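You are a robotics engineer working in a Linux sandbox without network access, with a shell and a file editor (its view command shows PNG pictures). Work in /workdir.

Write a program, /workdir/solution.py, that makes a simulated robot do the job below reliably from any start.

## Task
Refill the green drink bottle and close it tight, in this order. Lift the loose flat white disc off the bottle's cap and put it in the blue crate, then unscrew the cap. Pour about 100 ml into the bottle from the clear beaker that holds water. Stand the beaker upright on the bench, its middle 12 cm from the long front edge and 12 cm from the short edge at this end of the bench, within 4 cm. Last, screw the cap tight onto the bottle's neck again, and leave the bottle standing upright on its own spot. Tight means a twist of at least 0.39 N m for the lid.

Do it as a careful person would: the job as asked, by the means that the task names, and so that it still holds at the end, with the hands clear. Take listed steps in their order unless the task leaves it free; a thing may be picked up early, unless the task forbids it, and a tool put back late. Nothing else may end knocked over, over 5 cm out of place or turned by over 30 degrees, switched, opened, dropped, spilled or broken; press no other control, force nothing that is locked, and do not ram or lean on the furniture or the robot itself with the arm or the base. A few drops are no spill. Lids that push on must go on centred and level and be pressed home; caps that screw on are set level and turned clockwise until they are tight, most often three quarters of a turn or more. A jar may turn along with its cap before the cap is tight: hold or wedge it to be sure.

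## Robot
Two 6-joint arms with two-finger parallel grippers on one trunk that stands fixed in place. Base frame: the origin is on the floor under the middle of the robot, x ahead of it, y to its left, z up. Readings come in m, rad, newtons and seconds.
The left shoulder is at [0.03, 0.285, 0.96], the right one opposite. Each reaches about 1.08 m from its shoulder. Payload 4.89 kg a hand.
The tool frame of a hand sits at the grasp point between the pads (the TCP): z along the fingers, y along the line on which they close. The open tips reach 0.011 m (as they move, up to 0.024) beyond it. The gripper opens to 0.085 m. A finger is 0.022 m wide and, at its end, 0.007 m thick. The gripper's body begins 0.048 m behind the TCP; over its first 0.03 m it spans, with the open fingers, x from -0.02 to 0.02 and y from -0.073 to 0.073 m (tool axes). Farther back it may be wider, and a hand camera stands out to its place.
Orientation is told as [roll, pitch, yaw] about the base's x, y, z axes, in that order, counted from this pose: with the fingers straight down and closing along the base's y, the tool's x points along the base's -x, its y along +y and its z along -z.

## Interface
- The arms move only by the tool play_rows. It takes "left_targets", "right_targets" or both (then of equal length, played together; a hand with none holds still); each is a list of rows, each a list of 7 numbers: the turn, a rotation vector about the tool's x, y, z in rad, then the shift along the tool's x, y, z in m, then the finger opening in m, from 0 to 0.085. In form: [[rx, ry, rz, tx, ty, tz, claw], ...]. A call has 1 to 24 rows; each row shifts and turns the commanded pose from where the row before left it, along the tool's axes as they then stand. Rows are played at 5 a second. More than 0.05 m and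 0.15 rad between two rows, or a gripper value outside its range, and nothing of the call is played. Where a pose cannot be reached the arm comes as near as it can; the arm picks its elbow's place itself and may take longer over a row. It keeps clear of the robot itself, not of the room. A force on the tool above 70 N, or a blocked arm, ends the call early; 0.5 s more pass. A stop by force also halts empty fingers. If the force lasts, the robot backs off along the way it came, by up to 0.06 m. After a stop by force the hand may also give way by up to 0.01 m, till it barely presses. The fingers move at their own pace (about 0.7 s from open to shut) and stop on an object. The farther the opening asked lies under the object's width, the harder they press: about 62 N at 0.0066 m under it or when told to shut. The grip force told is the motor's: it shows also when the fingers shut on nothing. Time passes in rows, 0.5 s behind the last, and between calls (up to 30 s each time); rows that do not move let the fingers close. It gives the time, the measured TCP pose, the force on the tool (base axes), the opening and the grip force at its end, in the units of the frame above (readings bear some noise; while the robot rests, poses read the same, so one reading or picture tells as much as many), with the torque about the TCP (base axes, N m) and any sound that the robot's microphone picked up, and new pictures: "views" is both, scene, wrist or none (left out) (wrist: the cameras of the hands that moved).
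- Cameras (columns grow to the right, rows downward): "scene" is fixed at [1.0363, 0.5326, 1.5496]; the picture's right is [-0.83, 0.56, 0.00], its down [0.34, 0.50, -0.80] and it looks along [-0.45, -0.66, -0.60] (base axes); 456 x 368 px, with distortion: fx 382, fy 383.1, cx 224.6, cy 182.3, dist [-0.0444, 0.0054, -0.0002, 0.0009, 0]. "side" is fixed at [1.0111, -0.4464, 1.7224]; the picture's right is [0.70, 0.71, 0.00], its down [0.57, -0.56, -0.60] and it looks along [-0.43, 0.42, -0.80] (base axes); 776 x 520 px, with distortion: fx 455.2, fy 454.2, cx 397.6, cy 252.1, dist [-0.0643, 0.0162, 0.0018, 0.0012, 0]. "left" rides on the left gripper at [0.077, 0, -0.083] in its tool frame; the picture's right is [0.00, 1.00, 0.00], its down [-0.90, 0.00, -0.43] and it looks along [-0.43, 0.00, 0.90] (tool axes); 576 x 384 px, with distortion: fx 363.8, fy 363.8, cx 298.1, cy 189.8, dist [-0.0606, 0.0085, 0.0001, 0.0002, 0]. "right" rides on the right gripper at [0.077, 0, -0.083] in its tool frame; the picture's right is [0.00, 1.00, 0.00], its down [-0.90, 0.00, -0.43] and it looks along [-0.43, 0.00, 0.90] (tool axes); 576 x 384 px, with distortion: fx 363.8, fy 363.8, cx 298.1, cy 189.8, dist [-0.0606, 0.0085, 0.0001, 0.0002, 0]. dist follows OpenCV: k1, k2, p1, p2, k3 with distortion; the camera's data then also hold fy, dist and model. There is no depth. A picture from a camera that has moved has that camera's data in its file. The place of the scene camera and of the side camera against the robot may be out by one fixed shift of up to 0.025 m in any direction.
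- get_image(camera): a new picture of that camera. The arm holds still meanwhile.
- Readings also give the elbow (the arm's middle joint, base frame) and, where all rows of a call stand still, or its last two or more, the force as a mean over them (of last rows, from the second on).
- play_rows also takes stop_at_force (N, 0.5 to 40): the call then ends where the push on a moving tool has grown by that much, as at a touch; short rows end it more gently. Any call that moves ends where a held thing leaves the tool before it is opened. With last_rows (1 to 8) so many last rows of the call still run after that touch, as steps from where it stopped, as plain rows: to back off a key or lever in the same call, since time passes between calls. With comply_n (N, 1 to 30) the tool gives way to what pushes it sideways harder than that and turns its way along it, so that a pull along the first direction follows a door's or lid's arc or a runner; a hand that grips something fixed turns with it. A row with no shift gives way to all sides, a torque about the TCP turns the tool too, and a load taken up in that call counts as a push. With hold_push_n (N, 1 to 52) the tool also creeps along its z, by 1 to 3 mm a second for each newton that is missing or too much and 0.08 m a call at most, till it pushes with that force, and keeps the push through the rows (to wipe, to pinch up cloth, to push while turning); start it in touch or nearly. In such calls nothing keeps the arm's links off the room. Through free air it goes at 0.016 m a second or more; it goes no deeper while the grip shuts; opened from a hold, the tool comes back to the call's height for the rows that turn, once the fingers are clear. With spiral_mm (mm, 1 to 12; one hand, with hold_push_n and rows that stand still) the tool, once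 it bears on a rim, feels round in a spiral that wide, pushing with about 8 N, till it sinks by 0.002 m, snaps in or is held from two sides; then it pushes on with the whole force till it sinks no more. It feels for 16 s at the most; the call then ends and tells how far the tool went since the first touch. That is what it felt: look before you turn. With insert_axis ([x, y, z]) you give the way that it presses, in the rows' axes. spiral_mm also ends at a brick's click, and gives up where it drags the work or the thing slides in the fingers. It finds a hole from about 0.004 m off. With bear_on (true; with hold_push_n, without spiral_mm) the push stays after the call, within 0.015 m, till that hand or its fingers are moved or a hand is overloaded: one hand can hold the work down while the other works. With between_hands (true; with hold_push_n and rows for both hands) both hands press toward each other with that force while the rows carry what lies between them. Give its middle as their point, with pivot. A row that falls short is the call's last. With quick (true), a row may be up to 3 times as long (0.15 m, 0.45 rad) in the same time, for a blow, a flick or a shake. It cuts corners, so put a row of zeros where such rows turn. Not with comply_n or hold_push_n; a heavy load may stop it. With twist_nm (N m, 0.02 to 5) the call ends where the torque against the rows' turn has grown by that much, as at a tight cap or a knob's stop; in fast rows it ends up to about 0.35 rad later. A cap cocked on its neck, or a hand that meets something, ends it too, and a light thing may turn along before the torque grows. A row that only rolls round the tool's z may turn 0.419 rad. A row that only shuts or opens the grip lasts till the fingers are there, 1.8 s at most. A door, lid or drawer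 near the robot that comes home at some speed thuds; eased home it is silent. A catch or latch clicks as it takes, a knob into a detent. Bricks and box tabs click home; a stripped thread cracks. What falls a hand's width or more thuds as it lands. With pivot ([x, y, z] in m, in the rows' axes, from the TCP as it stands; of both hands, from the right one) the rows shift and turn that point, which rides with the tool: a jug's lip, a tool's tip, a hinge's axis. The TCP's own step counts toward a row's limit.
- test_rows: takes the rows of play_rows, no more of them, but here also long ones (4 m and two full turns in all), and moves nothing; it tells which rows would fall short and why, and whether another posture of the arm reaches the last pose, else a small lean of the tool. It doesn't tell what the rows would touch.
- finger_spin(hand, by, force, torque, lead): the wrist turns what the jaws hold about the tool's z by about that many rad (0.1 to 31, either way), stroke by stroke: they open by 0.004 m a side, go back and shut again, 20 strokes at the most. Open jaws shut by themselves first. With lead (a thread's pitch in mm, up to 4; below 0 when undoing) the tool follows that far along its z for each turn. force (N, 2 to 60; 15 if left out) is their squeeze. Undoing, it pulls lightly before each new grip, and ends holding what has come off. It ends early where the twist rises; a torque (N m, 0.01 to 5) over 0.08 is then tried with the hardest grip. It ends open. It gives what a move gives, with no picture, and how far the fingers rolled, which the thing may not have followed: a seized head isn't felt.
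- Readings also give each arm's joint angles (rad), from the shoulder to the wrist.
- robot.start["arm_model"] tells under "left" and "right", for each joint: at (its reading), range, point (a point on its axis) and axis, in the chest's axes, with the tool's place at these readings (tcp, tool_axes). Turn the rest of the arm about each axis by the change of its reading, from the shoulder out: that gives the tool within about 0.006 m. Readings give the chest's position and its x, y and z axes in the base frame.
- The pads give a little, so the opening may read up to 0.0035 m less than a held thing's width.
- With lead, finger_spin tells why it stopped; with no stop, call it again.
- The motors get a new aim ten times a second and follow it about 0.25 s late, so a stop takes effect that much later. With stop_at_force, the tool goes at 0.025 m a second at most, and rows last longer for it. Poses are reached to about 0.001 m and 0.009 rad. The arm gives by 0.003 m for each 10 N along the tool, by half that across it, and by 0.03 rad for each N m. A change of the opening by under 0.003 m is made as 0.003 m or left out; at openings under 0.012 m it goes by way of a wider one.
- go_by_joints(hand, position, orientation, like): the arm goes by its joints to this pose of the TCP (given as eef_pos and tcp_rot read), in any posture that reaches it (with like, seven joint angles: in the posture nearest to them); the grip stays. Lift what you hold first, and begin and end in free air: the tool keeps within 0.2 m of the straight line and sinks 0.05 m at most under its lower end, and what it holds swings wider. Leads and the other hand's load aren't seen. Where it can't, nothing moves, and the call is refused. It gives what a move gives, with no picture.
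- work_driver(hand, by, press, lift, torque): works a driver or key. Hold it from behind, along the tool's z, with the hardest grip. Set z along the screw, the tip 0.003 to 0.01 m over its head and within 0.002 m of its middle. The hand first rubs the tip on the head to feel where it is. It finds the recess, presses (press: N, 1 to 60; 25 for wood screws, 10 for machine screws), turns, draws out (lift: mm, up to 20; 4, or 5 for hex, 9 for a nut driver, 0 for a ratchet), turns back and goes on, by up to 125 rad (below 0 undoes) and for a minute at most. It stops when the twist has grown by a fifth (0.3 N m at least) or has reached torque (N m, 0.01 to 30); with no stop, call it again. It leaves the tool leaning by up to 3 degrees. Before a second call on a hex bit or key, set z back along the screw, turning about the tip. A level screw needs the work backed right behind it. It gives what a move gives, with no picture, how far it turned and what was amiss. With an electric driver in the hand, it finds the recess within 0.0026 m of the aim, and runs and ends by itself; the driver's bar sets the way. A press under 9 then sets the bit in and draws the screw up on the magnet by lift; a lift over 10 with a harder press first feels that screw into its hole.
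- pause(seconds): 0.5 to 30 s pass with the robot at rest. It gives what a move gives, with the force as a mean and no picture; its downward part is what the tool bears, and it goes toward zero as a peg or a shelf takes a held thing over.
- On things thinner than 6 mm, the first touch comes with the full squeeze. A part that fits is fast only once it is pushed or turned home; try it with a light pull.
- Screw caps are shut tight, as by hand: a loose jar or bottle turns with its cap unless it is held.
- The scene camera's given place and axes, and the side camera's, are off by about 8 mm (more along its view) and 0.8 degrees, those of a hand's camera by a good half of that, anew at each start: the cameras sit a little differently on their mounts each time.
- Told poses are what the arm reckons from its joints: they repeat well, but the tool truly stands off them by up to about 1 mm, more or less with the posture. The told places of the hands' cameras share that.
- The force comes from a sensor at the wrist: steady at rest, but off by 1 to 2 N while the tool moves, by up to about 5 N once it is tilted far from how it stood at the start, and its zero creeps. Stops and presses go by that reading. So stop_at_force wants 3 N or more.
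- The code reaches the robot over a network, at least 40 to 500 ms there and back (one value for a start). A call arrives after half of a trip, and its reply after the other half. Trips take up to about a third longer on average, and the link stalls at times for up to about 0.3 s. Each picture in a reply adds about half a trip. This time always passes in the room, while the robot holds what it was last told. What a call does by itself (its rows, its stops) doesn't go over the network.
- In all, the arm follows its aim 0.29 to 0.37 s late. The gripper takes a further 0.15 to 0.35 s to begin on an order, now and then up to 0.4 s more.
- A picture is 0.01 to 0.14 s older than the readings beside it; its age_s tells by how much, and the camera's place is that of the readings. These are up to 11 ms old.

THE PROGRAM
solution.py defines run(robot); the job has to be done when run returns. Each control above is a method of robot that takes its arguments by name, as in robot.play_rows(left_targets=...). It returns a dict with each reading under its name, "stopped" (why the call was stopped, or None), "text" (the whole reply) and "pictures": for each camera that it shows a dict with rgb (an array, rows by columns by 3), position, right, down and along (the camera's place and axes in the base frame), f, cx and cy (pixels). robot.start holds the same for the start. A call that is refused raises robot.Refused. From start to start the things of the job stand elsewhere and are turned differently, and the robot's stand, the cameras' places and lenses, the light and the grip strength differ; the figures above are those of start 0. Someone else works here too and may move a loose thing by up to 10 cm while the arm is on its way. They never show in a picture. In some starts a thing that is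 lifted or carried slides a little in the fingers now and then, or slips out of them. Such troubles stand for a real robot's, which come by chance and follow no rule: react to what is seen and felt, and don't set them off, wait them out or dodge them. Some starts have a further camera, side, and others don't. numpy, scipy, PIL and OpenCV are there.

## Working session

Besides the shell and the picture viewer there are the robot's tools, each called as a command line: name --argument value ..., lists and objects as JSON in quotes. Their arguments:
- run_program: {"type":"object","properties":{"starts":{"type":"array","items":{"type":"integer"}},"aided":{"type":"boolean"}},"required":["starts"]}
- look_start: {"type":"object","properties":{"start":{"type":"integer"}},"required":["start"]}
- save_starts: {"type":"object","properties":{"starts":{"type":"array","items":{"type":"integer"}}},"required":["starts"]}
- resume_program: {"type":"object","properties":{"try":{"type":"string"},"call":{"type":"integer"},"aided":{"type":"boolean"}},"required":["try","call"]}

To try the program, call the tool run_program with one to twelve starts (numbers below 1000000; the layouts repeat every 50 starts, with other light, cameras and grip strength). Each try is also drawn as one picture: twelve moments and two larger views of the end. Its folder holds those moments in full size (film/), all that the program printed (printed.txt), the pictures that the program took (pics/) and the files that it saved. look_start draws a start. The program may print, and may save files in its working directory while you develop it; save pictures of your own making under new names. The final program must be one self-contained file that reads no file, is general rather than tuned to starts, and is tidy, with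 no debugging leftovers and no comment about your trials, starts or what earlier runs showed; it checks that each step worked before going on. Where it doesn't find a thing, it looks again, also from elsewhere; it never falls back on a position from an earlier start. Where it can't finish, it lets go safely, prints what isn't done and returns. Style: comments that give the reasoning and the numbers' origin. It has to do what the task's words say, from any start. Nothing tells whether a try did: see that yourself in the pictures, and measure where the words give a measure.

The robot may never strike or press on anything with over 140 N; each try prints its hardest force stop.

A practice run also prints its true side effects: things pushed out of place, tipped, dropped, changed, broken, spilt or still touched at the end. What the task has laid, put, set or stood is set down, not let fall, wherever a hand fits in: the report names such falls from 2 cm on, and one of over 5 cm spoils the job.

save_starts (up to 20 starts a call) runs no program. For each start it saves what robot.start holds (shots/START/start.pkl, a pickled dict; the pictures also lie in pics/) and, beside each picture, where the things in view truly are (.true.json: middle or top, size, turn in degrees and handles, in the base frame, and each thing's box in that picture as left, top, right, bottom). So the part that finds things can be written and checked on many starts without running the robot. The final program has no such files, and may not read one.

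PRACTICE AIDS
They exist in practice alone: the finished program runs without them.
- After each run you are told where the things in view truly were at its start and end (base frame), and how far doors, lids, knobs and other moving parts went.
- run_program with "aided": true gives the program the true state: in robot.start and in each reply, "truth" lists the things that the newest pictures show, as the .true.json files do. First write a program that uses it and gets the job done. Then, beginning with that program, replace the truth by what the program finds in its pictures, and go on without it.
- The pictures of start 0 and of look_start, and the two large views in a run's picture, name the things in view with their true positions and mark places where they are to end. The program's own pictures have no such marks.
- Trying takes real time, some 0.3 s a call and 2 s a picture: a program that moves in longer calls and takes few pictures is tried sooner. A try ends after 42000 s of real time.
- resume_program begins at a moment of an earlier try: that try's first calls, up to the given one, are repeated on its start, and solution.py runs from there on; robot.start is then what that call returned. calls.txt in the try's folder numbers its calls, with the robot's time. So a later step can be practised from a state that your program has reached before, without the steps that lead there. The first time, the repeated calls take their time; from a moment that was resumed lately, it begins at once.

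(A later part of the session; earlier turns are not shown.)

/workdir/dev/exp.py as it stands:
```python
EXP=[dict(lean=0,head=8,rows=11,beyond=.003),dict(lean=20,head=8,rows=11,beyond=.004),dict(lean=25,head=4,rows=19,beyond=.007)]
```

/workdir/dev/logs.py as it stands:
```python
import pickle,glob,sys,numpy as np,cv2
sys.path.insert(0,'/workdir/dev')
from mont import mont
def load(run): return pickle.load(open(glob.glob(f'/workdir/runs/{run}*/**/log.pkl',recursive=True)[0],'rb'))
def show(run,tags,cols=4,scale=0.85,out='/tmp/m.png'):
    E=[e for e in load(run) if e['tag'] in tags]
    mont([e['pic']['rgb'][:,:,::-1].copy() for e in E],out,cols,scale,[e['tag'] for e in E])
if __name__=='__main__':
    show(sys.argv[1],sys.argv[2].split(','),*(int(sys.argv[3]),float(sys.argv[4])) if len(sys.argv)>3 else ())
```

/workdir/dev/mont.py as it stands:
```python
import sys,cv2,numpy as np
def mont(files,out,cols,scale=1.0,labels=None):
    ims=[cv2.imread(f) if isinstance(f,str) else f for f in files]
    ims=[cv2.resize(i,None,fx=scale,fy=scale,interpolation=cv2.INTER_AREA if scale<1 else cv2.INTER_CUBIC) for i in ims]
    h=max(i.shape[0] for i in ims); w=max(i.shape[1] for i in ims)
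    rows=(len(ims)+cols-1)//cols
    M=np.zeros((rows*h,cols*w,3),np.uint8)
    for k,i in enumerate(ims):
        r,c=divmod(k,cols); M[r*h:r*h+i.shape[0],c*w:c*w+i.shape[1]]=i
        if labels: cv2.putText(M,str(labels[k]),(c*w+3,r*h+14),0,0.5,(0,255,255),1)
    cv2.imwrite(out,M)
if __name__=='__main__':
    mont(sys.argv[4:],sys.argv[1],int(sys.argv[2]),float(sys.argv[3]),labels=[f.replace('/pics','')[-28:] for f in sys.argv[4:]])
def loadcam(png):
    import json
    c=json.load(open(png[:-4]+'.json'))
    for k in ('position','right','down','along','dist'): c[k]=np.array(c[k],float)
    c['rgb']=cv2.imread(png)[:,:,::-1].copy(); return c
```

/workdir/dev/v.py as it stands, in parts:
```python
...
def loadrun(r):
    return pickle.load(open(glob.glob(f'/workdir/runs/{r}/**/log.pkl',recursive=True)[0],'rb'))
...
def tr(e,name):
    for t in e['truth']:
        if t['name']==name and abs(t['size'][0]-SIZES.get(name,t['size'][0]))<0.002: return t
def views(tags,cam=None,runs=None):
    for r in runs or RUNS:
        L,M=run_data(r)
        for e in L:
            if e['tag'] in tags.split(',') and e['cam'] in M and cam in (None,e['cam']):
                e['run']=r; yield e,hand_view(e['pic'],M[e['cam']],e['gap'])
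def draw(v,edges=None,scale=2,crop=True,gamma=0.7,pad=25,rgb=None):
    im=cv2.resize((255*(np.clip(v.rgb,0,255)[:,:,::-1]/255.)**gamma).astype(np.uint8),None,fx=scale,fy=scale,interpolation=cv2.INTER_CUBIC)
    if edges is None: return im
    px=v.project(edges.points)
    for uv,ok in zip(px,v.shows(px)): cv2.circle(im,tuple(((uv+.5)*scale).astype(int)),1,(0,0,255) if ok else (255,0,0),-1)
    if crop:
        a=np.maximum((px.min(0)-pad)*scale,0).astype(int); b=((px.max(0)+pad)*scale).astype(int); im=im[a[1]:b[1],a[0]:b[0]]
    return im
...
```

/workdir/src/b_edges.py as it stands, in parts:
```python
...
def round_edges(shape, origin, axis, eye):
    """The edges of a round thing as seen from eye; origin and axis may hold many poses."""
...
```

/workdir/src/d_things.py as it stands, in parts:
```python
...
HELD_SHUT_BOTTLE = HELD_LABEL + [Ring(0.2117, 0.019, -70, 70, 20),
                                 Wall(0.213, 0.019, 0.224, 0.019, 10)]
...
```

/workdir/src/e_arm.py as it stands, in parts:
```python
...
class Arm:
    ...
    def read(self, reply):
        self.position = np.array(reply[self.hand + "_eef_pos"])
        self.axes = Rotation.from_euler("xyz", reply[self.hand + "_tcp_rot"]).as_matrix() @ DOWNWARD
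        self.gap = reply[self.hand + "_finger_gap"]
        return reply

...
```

run_program --starts '[0,4,5]' --aided true

```text
start 0: the program ran to its end; ended at 253 s after 127 calls; force stops 0; side effects: drink was pushed out of place; drink is still touched; drink/cap is still touched; picture: runs/019_start0/film.png
truly, at the start (base frame, m): plastic lid middle [0.96, -0.115, 1.014], turned -90.0 degrees; sample crate middle [0.715, -0.178, 0.83], turned -11.0 degrees; drink bottle middle [0.96, -0.115, 0.892], turned -35.0 degrees; beaker middle [0.79, 0.188, 0.841], turned 167.0 degrees; lab bench middle [1.027, -1.615, 0.39], turned -90.0 degrees
truly, at the end (base frame, m): plastic lid middle [0.733, -0.24, 0.789], turned -125.0 degrees; sample crate middle [0.715, -0.178, 0.83], turned -11.0 degrees; drink bottle middle [0.546, -0.216, 1.05], turned -38.0 degrees; beaker middle [0.67, 0.145, 0.841], turned 167.0 degrees; lab bench middle [1.027, -1.615, 0.39], turned -90.0 degrees; lid middle [0.811, 0.05, 1.092], turned -113.0 degrees; sample bag middle [0.665, -0.091, 0.845], turned 79.0 degrees; drinking glass middle [0.939, 0.071, 0.838], turned -90.0 degrees; sample bag middle [0.679, -0.088, 0.848], turned 79.0 degrees; sample bag middle [0.751, -0.097, 0.842], turned 79.0 degrees; sample bag middle [0.738, -0.1, 0.837], turned 79.0 degrees; sample bag middle [0.703, -0.087, 0.841], turned 79.0 degrees; sample bag middle [0.714, -0.101, 0.845], turned 79.0 degrees; sample bag middle [0.771, -0.113, 0.836], turned 79.0 degrees; sample bag middle [0.638, -0.492, 0.783], turned 2.0 degrees; sample bag middle [0.711, -0.495, 0.783], turned 2.0 degrees
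   0.0 EXP 2 {'lean': 25, 'head': 4, 'rows': 19, 'beyond': 0.007}
 201.8 POURED 105.0 of 100 water 261 onset 58.7 offset [ 0.7 -0.8  0. ]
 246.9 Trying again: the left arm can't reach [0.8 0.1 1.2].
 248.9 Trying again: the left arm can't reach [0.8 0.1 1.2].
 251.0 Trying again: the left arm can't reach [0.8 0.1 1.2].
 253.1 Not finished: the left arm can't reach [0.8 0.1 1.2].

start 4: the program ran to its end; ended at 335 s after 159 calls; force stops 0; side effects: none; picture: runs/019_start4/film.png
truly, at the start (base frame, m): plastic lid middle [0.96, -0.064, 1.014], turned -90.0 degrees; sample crate middle [0.732, -0.109, 0.83], turned 11.0 degrees; drink bottle middle [0.96, -0.064, 0.892], turned -35.0 degrees; beaker middle [0.898, 0.252, 0.841], turned 12.0 degrees; lab bench middle [1.027, -1.565, 0.39], turned -90.0 degrees
truly, at the end (base frame, m): plastic lid middle [0.769, -0.162, 0.789], turned -104.0 degrees; sample crate middle [0.732, -0.109, 0.83], turned 11.0 degrees; drink bottle middle [0.989, -0.05, 0.892], turned -37.0 degrees; beaker middle [0.67, 0.194, 0.841], turned 56.0 degrees; lab bench middle [1.027, -1.565, 0.39], turned -90.0 degrees; lid middle [0.989, -0.05, 1.0], turned 76.0 degrees; sample bag middle [0.758, -0.027, 0.836], turned 101.0 degrees; sample bag middle [0.734, -0.02, 0.842], turned 101.0 degrees; sample bag middle [0.723, -0.028, 0.837], turned 101.0 degrees; sample bag middle [0.701, -0.039, 0.845], turned 101.0 degrees; sample bag middle [0.686, -0.029, 0.841], turned 101.0 degrees; sample bag middle [0.665, -0.04, 0.848], turned 101.0 degrees; sample bag middle [0.652, -0.048, 0.845], turned 101.0 degrees; sample cup middle [1.095, -0.16, 0.825], turned -90.0 degrees; cotton wad middle [1.093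, -0.097, 0.824]; lid middle [1.102, -0.247, 0.86], turned -90.0 degrees
   0.0 EXP 0 {'lean': 0, 'head': 8, 'rows': 11, 'beyond': 0.003}
  31.0 Trying again: the right arm can't reach [ 1.  -0.1  1.1].
  32.2 Trying again: the right arm can't reach [ 1.  -0.1  1.1].
 206.3 POURED 151.9 of 100 water 336 onset 51.3 offset [1.6 0.2 0. ]
 254.5 Trying again: the left arm can't reach [0.8 0.1 1.2].
 255.5 Trying again: the left arm can't reach [0.8 0.1 1.2].

start 5: the program ran to its end; ended at 43 s after 27 calls; force stops 0; side effects: tape ring is still touched; picture: runs/019_start5/film.png
truly, at the start (base frame, m): plastic lid middle [0.91, -0.065, 1.014], turned -90.0 degrees; sample crate middle [0.623, -0.151, 0.83], turned -84.0 degrees; drink bottle middle [0.91, -0.065, 0.892], turned -35.0 degrees; beaker middle [0.832, 0.248, 0.841], turned -136.0 degrees; lab bench middle [0.977, -1.565, 0.39], turned -90.0 degrees
truly, at the end (base frame, m): plastic lid middle [0.651, -0.2, 1.208], turned -109.0 degrees; sample crate middle [0.623, -0.151, 0.83], turned -84.0 degrees; drink bottle middle [0.91, -0.065, 0.892], turned -35.0 degrees; beaker middle [0.832, 0.248, 0.841], turned -136.0 degrees; lab bench middle [0.977, -1.565, 0.39], turned -90.0 degrees; lid middle [0.91, -0.065, 1.0], turned -35.0 degrees; sample bag middle [0.711, -0.16, 0.842], turned 6.0 degrees; sample bag middle [0.696, -0.127, 0.845], turned 6.0 degrees; sample bag middle [0.702, -0.184, 0.836], turned 6.0 degrees; sample bag middle [0.704, -0.149, 0.837], turned 6.0 degrees; sample bag middle [0.698, -0.09, 0.848], turned 6.0 degrees; sample bag middle [0.706, -0.112, 0.841], turned 6.0 degrees; sample bag middle [0.69, -0.077, 0.845], turned 6.0 degrees
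   0.0 EXP 1 {'lean': 20, 'head': 8, 'rows': 11, 'beyond': 0.004}
  42.1 Not finished: the crate is nowhere to be seen.
```

```bash
cd /workdir; cut -c1-230 $(find runs/019_start4 -name log.txt); grep -A3 POURED $(find runs/019_start0 -name log.txt) | cut -c1-200; cat > /tmp/t.py <<'E'
exec(open('/workdir/dev/v.py').read())
L=[e['pic']['rgb'][:,:,::-1].copy() for e in loadrun('019_start5') if e['tag']=='disc_to_crate']+[e['pic']['rgb'][:,:,::-1].copy() for r in ('019_start0','019_start4') for e in loadrun(r) if e['tag']=='pour'][3:5]
mont(L,'/tmp/m.png',3,0.8)
E
python3 /tmp/t.py
```

```text
   0.0 EXP 0 {'lean': 0, 'head': 8, 'rows': 11, 'beyond': 0.003}
   9.7    find survey/locate_beaker GLASS [940.2 120.3 780. ] 1.0
   9.7    find survey/locate_beaker BEAKER [ 1.1 -0.4 -0. ] 0.85
  15.1    find disc_to_crate/pick_disc COVERED_BOTTLE [-1.9 -1.9  2.1] 0.93
  15.1    find disc_to_crate/pick_disc DISC [-1.4 -1.5  1. ] 0.94
  19.4    find disc_to_crate/pick_disc DISC [-0.6 -1.6  0.9] 1.0
  21.5    find disc_to_crate/pick_disc DISC [-0.6 -1.4  0.7] 0.81
  31.0 Trying again: the right arm can't reach [ 1.  -0.1  1.1].
  32.2 Trying again: the right arm can't reach [ 1.  -0.1  1.1].
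  52.1    disc_to_crate play_rows {'stop_at_force': 5} stopped in row 15 (right hand): the force on the tool change p [ 769.9 -162.2  806.2] F [-0.5, -0.8, 0.2] M 0.01 
  56.7    find disc_to_crate DISC [ 0.2 -1.5  0.4] 0.96
  64.0    find pick_bottle BOTTLE [ 0.9 -1.5  1.4] 0.92
  67.6    find pick_bottle BOTTLE [ 0.7 -1.   0.7] 0.92
  69.8    find pick_bottle BOTTLE [ 0.5 -1.2  0.7] 0.9
  86.7    held unscrew/present_bottle bottle True 0.74 moved [-0.2 -0.2  0.9] [-0.   0.2 -0.1] err [-0.8  0.5  0.5] tilt 0.2 0
  90.3    find unscrew CAP_TOP [ 0.8  0.3 -0. ] 0.9
 130.2    unscrew/<genexpr>/spin finger_spin {'hand': 'left', 'by': -12, 'force': 40, 'lead': -4} it has come off its thread and is still held p [ 580.4  101.1 1167.3] F [-0.1, 0.4, -0.9] M 0.0 -6.475
 145.4    held lay_cap cap True 0.98 moved [ 0.   0.2 -0.4] [-0.6  0.1  0. ] err [0.9 0.9 0.5] tilt 0.9 1
 149.5    lay_cap play_rows {'stop_at_force': 4} stopped in row 8 (left hand): the force on the tool changed  p [798.4 135.6 803.2] F [0.3, 0.2, 1.1] M 0.02 
 156.5    find pick_beaker/locate_beaker GLASS [940.5 120.1 780. ] 0.99
 156.5    find pick_beaker/locate_beaker BEAKER [ 1.4 -0.6 -0.1] 0.8
 161.8    find pick_beaker BEAKER [ 0.7  0.  -0.5] 0.71
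 163.9    find pick_beaker BEAKER [ 0.7  0.3 -0.8] 0.83
 182.8    held pour beaker True 0.9 moved [ 0.5 -0.3 -0.5] [0.2 0.1 0. ] err [ 0.4  0.1 -0.4] tilt 25.0 25
 190.4    held pour/present_bottle bottle True 0.81 moved [-0.2 -0.   0.4] [ 0.2 -0.   0.6] err [-0.1  0.2 -0. ] tilt 0.7 1
 195.6    held pour beaker True 0.81 moved [-0.4 -0.   0.3] [-0.1 -0.3 -0. ] err [-0.3  0.2 -1. ] tilt 42.0 42
 206.3 POURED 151.9 of 100 water 336 onset 51.3 offset [1.6 0.2 0. ]
 224.6    held stand_beaker beaker True 0.77 moved [-0.2 -0.2 -0.1] [-0.1 -0.3 -0. ] err [ 0.1  0.5 -0.5] tilt 0.1 0
 229.8    stand_beaker play_rows {'stop_at_force': 3} stopped in row 7 (left hand): the force on the tool changed  p [695.9 163.7 895.6] F [-0.2, 1.4, -1.0] M 0.03 
 233.4    find stand_beaker BEAKER [ 1.   0.9 -1.4] 0.76
 238.1    find seat_cap/pick_cap CAP [ 0.7 -0.4 -0. ] 0.97
 240.5    find seat_cap/pick_cap CAP [ 0.5 -0.  -0. ] 1.0
 242.8    find seat_cap/pick_cap CAP [ 0.5  0.3 -0.5] 0.98
 254.5 Trying again: the left arm can't reach [0.8 0.1 1.2].
 255.5 Trying again: the left arm can't reach [0.8 0.1 1.2].
 269.5    held seat_cap/present_bottle bottle True 0.77 moved [-0.  -0.1 -0.2] [0.1 0.1 0.2] err [-0.2  1.   0.2] tilt 0.4 1
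 272.8    held seat_cap cap True 0.89 moved [ 0.8 -0.4 -0.9] [-0.1  0.3  0. ] err [-0.   0.8  0.2] tilt 0.5 0
 276.0    seat_cap play_rows {'stop_at_force': 4} stopped in row 5 (left hand): the force on the tool changed  p [ 581.1  101.7 1170.6] F [0.1, 0.4, 0.1] M -0.02 
 283.5    seat_cap play_rows {'hold_push_n': 8, 'spiral_mm': 4} stopped in row 4 (left hand): it sank and bears again, or is p [ 580.4  104.7 1159.3] F [-0.3, 0.0, 1.0] M -0.02 
 287.9    seat_cap play_rows {'hold_push_n': 6, 'twist_nm': 0.15} None p [ 581.1  103.1 1155.4] F [1.3, -2.1, 5.1] M 0.02 
 304.3    tighten/spin finger_spin {'hand': 'left', 'by': 8, 'force': 30, 'lead': 4, 'torque': 0.55} the twist at the wrist rose to the torque asked for p [ 581.3  103.5 1155.1] F [-0.1, 0.6, 0.3] M -0.01 1.082
 307.5    tighten play_rows {'twist_nm': 0.5} stopped in row 4 (left hand): the torque grew by the amount  p [ 581.8  103.  1155.1] F [-0.8, 0.1, -0.4] M 0.12 
 316.9    held tighten bottle True 0.68 moved [ 0.2  0.  -0.2] [ 0.2 -0.5  0.6] err [-1.3  0.5  4.4] tilt 1.1 2
 323.9    held stand_bottle bottle True 0.56 moved [-8.7 -1.  -1.2] [ 2.3  0.8 12.5] err [-9.4 -4.8 -7. ] tilt 13.0 0
 328.6    stand_bottle play_rows {'stop_at_force': 4} stopped in row 9 (right hand): the force on the tool changed p [957.3 -69.7 924.6] F [-2.4, -2.3, -0.8] M 0.05 
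 334.2    find stand_bottle BOTTLE [ 1.2 -0.5  0.6] 0.9
 201.8 POURED 105.0 of 100 water 261 onset 58.7 offset [ 0.7 -0.8  0. ]
 219.8    held stand_beaker beaker True 0.85 moved [-0.2 -0.4 -0.1] [-0.3 -0.3 -0. ] err [-0.   0.3 -3.7] tilt 0.6 1
 224.0    stand_beaker play_rows {'stop_at_force': 3} stopped in row 8 (left hand): the force on the tool changed  p [696.5 113.8 894.9] F [0.5, -0.6, -2.3] M 0.03 
 227.7    find stand_beaker BEAKER [-0.2  0.3 -0.6] 0.73
```

View /tmp/m.png

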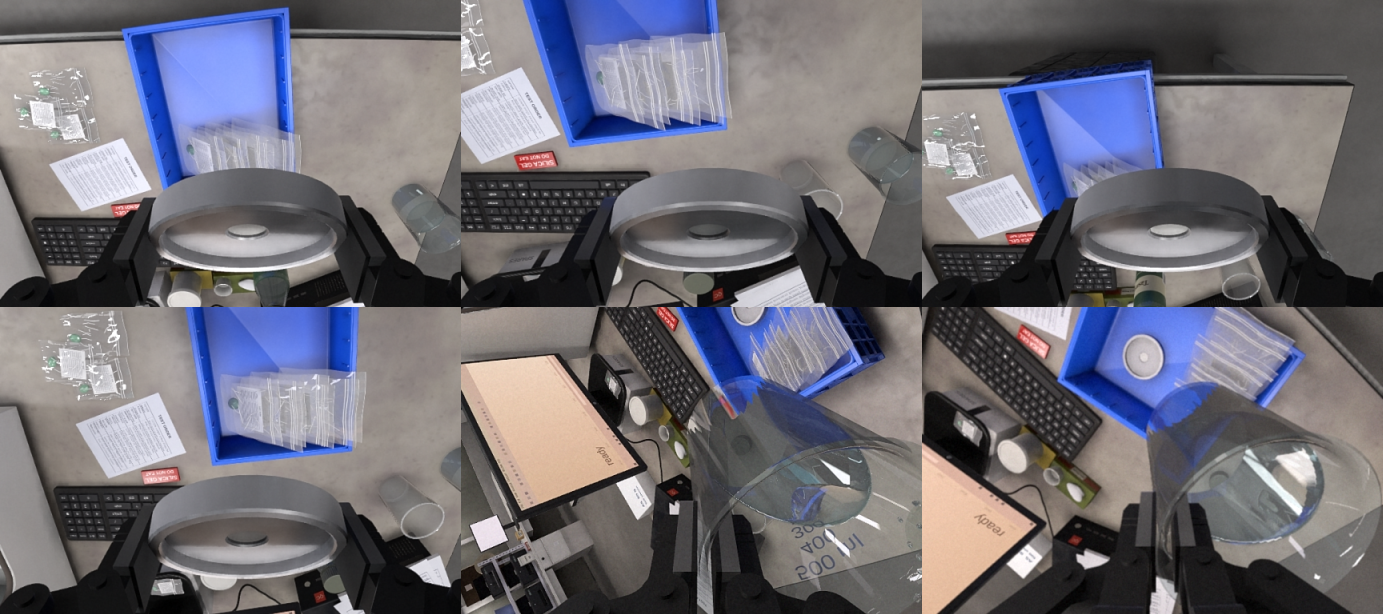

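```bash
cd /workdir && cat > /tmp/t.py <<'E'
exec(open('/workdir/dev/v.py').read())
L=[]
for e,v in views('unscrew/present_bottle,seat_cap/present_bottle,tighten,stand_bottle','right',['019_start4']):
    if e['load']!='bottle': continue
    T=tr(e,'drink bottle'); L.append(draw(v,round_edges(HELD_SHUT_BOTTLE,np.array(T['centre'])-.1125*Z,Z,v.position),2,False)[:,280:900])
mont(L,'/tmp/m.png',4,0.8)
E
python3 /tmp/t.py
```

```text
(no output)
```

View /tmp/m.png

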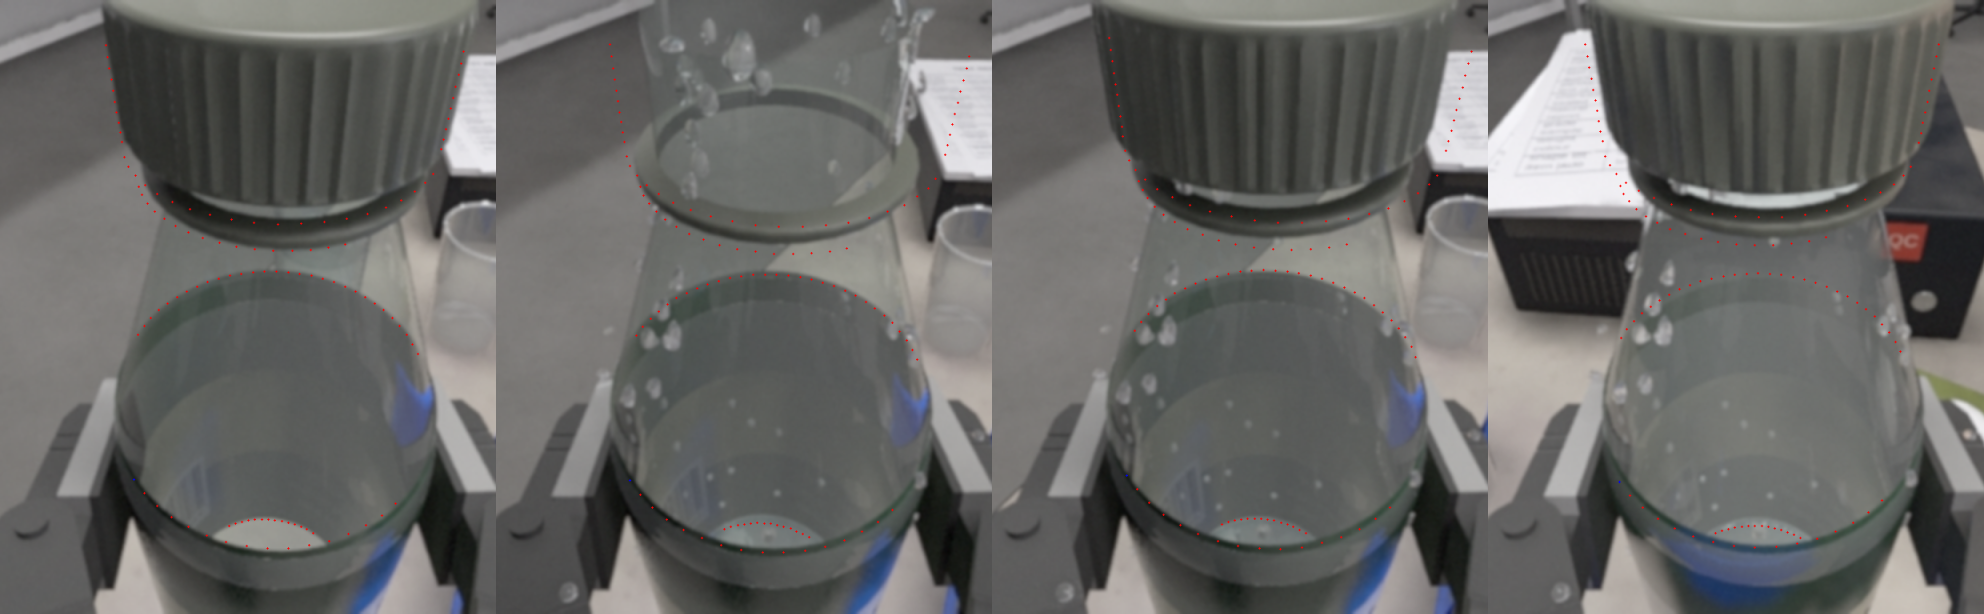

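```bash
cd /workdir && ls && wc -l src/*.py dev/*.py && cat build.sh && cat src/a_geometry.py src/b_edges.py
```

```text
build.sh
dev
pics
runs
shots
solution.py
src
start0
   42 src/a_geometry.py
  227 src/b_edges.py
   58 src/c_camera.py
  137 src/d_things.py
  140 src/e_arm.py
  488 src/f_job.py
   56 dev/base.py
  209 dev/collect.py
    1 dev/exp.py
   34 dev/fing2.py
   76 dev/fingerfit.py
   70 dev/hooks.py
   12 dev/lipview.py
   11 dev/lipview2.py
    9 dev/logs.py
   18 dev/mont.py
   38 dev/obs.py
   73 dev/pourx.py
   81 dev/v.py
   50 dev/xarm.py
 1830 total
#!/bin/sh
# ./build.sh            the final program;   ./build.sh dev   with the development hooks
cd /workdir; cat src/*.py > solution.py
if [ "$1" = dev ]; then cat dev/hooks.py dev/exp.py >> solution.py; rm -rf /tmp/expids; mkdir -m 777 /tmp/expids; fi
python3 -c "import ast;ast.parse(open('/workdir/solution.py').read())"
import copy
import math
from collections import namedtuple

import cv2
import numpy as np
from scipy.optimize import least_squares, minimize
from scipy.spatial.transform import Rotation

X, Y, Z = np.eye(3)
DOWNWARD = np.diag([-1.0, 1.0, -1.0])  # the tool's axes at roll = pitch = yaw = 0


def turn(vector):
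    return cv2.Rodrigues(np.asarray(vector, float))[0]


def turn_vector(axes):
    return Rotation.from_matrix(axes).as_rotvec()


def unit(vector):
    return vector / np.linalg.norm(vector, axis=-1, keepdims=True)


def heading(degrees):
    return np.array([math.cos(math.radians(degrees)), math.sin(math.radians(degrees)), 0.0])


def bearing(vector):
    return math.degrees(math.atan2(vector[1], vector[0]))


def at_height(point, height):
    return np.array([point[0], point[1], height])


def tool_axes(yaw, dip, camera_up=False):
    """Fingers along the heading yaw, dip degrees under the level, closing sideways."""
    along = heading(yaw) * math.cos(math.radians(dip)) - Z * math.sin(math.radians(dip))
    across = heading(yaw - 90 if camera_up else yaw + 90)
    return np.column_stack([np.cross(across, along), across, along])


# ---------------------------------------------------------------------------------------------
# Pictures. Everything is found the same way: the known edges of a thing are projected into the
# picture, tried at many places (search), and then drawn onto the edges seen there (fit).
# ---------------------------------------------------------------------------------------------

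BLACK = 12  # grey values under this are mostly grain
CLEAR_SLOPE = 0.04  # an edge is clear where the brightness changes by this share in a pixel
EDGE_NOISE = 0.4  # pixels


class View:
    """A picture with the lens and the pose of its camera (axes: right, down, along)."""

    def __init__(self, picture, position, axes):
        self.position, self.axes = position, axes
        self.focal = np.array([picture["f"], picture.get("fy", picture["f"])])
        self.centre = np.array([picture["cx"], picture["cy"]])
        self.distortion = np.array(picture.get("dist", np.zeros(5)), float)
        self.rgb = cv2.GaussianBlur(np.asarray(picture["rgb"], np.float32), (0, 0), 0.6)
        self.blurred_slopes = {}
        self.free = np.ones(self.rgb.shape[:2], np.float32)  # 0 where something is in the way

    def placed(self, position, axes):
        """The same picture from another pose."""
        view = copy.copy(self)
        view.position, view.axes = position, axes
        return view

    def slopes(self, blur):
        """Slopes along columns and rows, scaled so that a step is as strong at any blur. They
        are taken of the logarithm, where an edge is as strong in dim light as in bright light."""
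        if blur not in self.blurred_slopes:
            image = cv2.GaussianBlur(np.log(self.rgb + BLACK), (0, 0), blur)
            scale = math.hypot(blur, 1) / math.hypot(1, 1) / 8
            self.blurred_slopes[blur] = [cv2.Sobel(image, -1, k, 1 - k) * scale for k in (1, 0)]
        return self.blurred_slopes[blur]

    def project(self, points):
        local = (points - self.position) @ self.axes
        flat = np.clip(local[..., :2] / np.maximum(local[..., 2:], 1e-3), -1.5, 1.5)
        x, y = flat[..., 0], flat[..., 1]
        k1, k2, p1, p2, k3 = self.distortion
        r2 = x * x + y * y
        gain = 1 + r2 * (k1 + r2 * (k2 + r2 * k3))
        bent = np.stack([x * gain + 2 * p1 * x * y + p2 * (r2 + 2 * x * x),
                         y * gain + 2 * p2 * x * y + p1 * (r2 + 2 * y * y)], -1)
        return bent * self.focal + self.centre

    def on_level(self, pixel, height):
        """Roughly where a pixel's line of sight meets a level."""
        ray = self.axes @ np.append((pixel - self.centre) / self.focal, 1)
        return self.position + ray * (height - self.position[2]) / ray[2]

    def hide(self, corners):
        """Leaves out of all searches what lies behind the convex body with these corners."""
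        cv2.fillConvexPoly(self.free, cv2.convexHull(self.project(corners).astype(np.int32)), 0)
        return self

    def shows(self, pixels):
        size = np.array(self.rgb.shape[1::-1])
        inside = np.all((pixels >= 3) & (pixels <= size - 4), -1)
        return inside & (sample(self.free, pixels) > 0.5)

    def trace(self, edges):
        """The pixels of edges, and unit steps across them, to their right in the picture."""
        pixels = self.project(edges.points)
        along = unit(self.project(edges.points + 1e-4 * edges.tangents) - pixels + 1e-12)
        return pixels, np.stack([-along[..., 1], along[..., 0]], -1)


def sample(image, pixels):
    grid = pixels.astype(np.float32).reshape(len(pixels), -1, 2)
    values = cv2.remap(image, grid, None, cv2.INTER_LINEAR, borderMode=cv2.BORDER_REPLICATE)
    return values.reshape(pixels.shape[:-1] + image.shape[2:])


# Points on a thing's edges, with their tangents. A sign is 1 where the picture is brighter to the
# edge's right, -1 where it is darker there, and 0 where that depends on the background.
Edges = namedtuple("Edges", "points tangents signs")


def joined(parts):
    points, tangents, signs = zip(*parts)
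    return Edges(np.concatenate(points, -2), np.concatenate(tangents, -2), np.concatenate(signs))


def straight_edge(start, end, count, sign=0):
    points = np.linspace(start, end, count, axis=-2)
    tangents = np.broadcast_to(unit(end - start)[..., None, :], points.shape)
    return Edges(points, tangents, np.full(count, sign))


def contrast(slopes, signs):
    """How well slopes across edges, in three colours, agree with the edges' signs."""
    return np.where(signs == 0, np.sqrt((slopes ** 2).mean(-1)), signs * slopes.mean(-1))


def edge_score(view, edges, full, blur=1):
    """The share of the edges, 0 to 1, that the picture bears out; a slope of full counts as 1."""
    pixels, across = view.trace(edges)
    by_column, by_row = (sample(image, pixels) for image in view.slopes(blur))
    cos, sin = across[..., :1].astype(np.float32), across[..., 1:].astype(np.float32)
    crossing, running = by_column * cos + by_row * sin, by_row * cos - by_column * sin
    # A true edge adds up over neighbouring points and has no slope along itself; clutter has.
    crossing = (crossing[..., :-2, :] + crossing[..., 1:-1, :] + crossing[..., 2:, :]) / 3
    votes = contrast(crossing, edges.signs[1:-1]) - contrast(running[..., 1:-1, :], 0)
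    votes = np.clip(votes / full, -0.5, 1)
    shown = view.shows(pixels[..., 1:-1, :])
    return (votes * shown).sum(-1) / np.maximum(shown.sum(-1), 0.6 * shown.shape[-1])


def grid(reaches, steps):
    """All combinations of values within the reaches about zero, one to a row."""
    values = [step * np.arange(-round(reach / step), round(reach / step) + 1) if step else [0.0]
              for reach, step in zip(reaches, steps)]
    return np.stack(np.meshgrid(*values, indexing="ij"), -1).reshape(-1, len(values))


def search(score, reaches, steps, blur, keep=20):
    """The values within the reaches that score(values, blur) rates best. A coarse grid is tried
    on the picture blurred by so many pixels, then ever finer ones round the best so far."""
    candidates, steps = grid(reaches, steps), np.array(steps, float)
    while True:
        scores = np.concatenate([score(candidates[k:k + 1000], max(blur, 1))
                                 for k in range(0, len(candidates), 1000)])
        best = candidates[np.argsort(-scores)[:keep]]
        if blur < 1:
            return best[0]
        blur, steps = blur / 2, steps / 2
        candidates = np.unique((best[:, None] + grid(steps, steps)).reshape(-1, len(steps))
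                               .round(9), axis=0)


def nearest_edges(view, edges, reach):
    """For each point, the strongest edge within reach pixels: its pixel, direction and weight."""
    pixels, across = view.trace(edges)
    along = np.stack([across[:, 1], -across[:, 0]], -1)
    steps = np.arange(-reach - 1.5, reach + 1.51, 0.5)
    profile = np.mean([sample(view.rgb, (pixels + k * along)[:, None]
                              + steps[:, None] * across[:, None]) for k in range(-2, 3)], 0)
    slopes = (profile[:, 4:] - profile[:, :-4]) / (profile.mean(1, keepdims=True) + BLACK) / 2
    strength, steps = contrast(slopes, edges.signs[:, None]), steps[2:-2]
    before, peak, after = strength[:, :-2], strength[:, 1:-1], strength[:, 2:]
    is_peak = (peak >= before) & (peak >= after) & (peak > 0)
    best = np.argmax(is_peak * peak * np.exp(-0.5 * (steps[1:-1] / reach) ** 2), 1)
    before, peak, after, is_peak = (a[np.arange(len(best)), best]
                                    for a in (before, peak, after, is_peak))
    offsets = steps[best + 1] + 0.25 * (before - after) / np.minimum(before - 2 * peak + after, -1e-9)
    weights = np.clip(peak / CLEAR_SLOPE, 0, 1) * is_peak * view.shows(pixels)
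    return pixels + (offsets * is_peak)[:, None] * across, across, weights


def fit(model, guess, spread, reaches=(3, 2, 1.5)):
    """Fits the values that model(values), a view and edges, depends on. They keep within about
    spread of zero. Gives them and the share of the shown edges that were found."""
    values, spread = np.array(guess, float), np.array(spread, float)
    for reach in reaches:
        found, across, weights = nearest_edges(*model(values), reach)

        def misses(values):
            view, edges = model(values)
            return ((view.project(edges.points) - found) * across).sum(1)

        values = least_squares(
            lambda v: np.r_[misses(v) * weights / EDGE_NOISE, v / spread],
            values, loss="soft_l1", x_scale=spread).x
    view, edges = model(values)
    shown = view.shows(view.project(edges.points))
    hits = (np.abs(misses(values)) < 1) & (weights > 0.2)
    return values, hits.sum() / max(shown.sum(), 0.5 * len(shown))


# A round thing is told by rings about its axis and by the outlines of its walls. A ring's arc
# is counted in degrees from the side that faces the camera. Sign 1: brighter outside.
Ring = namedtuple("Ring", "height radius start end count sign", defaults=(0, 360, 48, 0))
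Wall = namedtuple("Wall", "low low_radius high high_radius count sign", defaults=(12, 0))


def round_edges(shape, origin, axis, eye):
    """The edges of a round thing as seen from eye; origin and axis may hold many poses."""
    origin, axis = (a[..., None, :] for a in np.broadcast_arrays(origin, axis))
    eye_height = ((eye - origin) * axis).sum(-1, keepdims=True)
    towards = eye - origin - eye_height * axis + 1e-9
    eye_distance = np.linalg.norm(towards, axis=-1, keepdims=True)
    front = towards / eye_distance
    side = np.cross(axis, front)
    parts = []
    for part in shape:
        if isinstance(part, Ring):
            angles = np.radians(np.linspace(part.start, part.end, part.count, False))[:, None]
            spokes = np.cos(angles) * front + np.sin(angles) * side
            parts.append(Edges(origin + part.height * axis + part.radius * spokes,
                               np.cross(axis, spokes), np.full(part.count, part.sign)))
            continue
        # The outline is where the line of sight grazes the wall.
        flare = (part.high_radius - part.low_radius) / (part.high - part.low)
        cos = np.clip((part.low_radius + flare * (eye_height - part.low)) / eye_distance, -1, 1)
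        for way in (1, -1):
            spoke = cos * front + way * np.sqrt(1 - cos ** 2) * side
            ends = [(origin + height * axis + radius * spoke)[..., 0, :] for height, radius
                    in ((part.low, part.low_radius), (part.high, part.high_radius))]
            parts.append(straight_edge(*ends[::way], part.count, part.sign))
    return joined(parts)


# Where a round thing is: the middle of its foot, its axis, and the share of its edges found.
Place = namedtuple("Place", "foot axis found", defaults=(Z, 0))


def find_round(view, shape, origin, reaches, steps, spread, axes=np.eye(3), level=0, full=0.04):
    """Looks for a round thing whose axis runs near the third of the axes and passes origin, level
    above its foot. Reaches, steps and spread hold five values each: the shifts along the axes,
    and the leans towards the first two."""
    def posed(values):
        axis = unit(axes[:, 2] + values[..., 3:] @ axes[:, :2].T)
        return origin + values[..., :3] @ axes.T - level * axis, axis

    def edges(values):
        return round_edges(shape, *posed(values), view.position)

    step_in_pixels = max(steps[:3]) * view.focal[0] / np.linalg.norm(origin - view.position)
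    guess = search(lambda values, blur: edge_score(view, edges(values), full, blur),
                   reaches, steps, 2 ** round(math.log2(step_in_pixels / 2.5)))
    values, found = fit(lambda values: (view, edges(values)), guess, spread)
    return Place(*posed(values), found)
```

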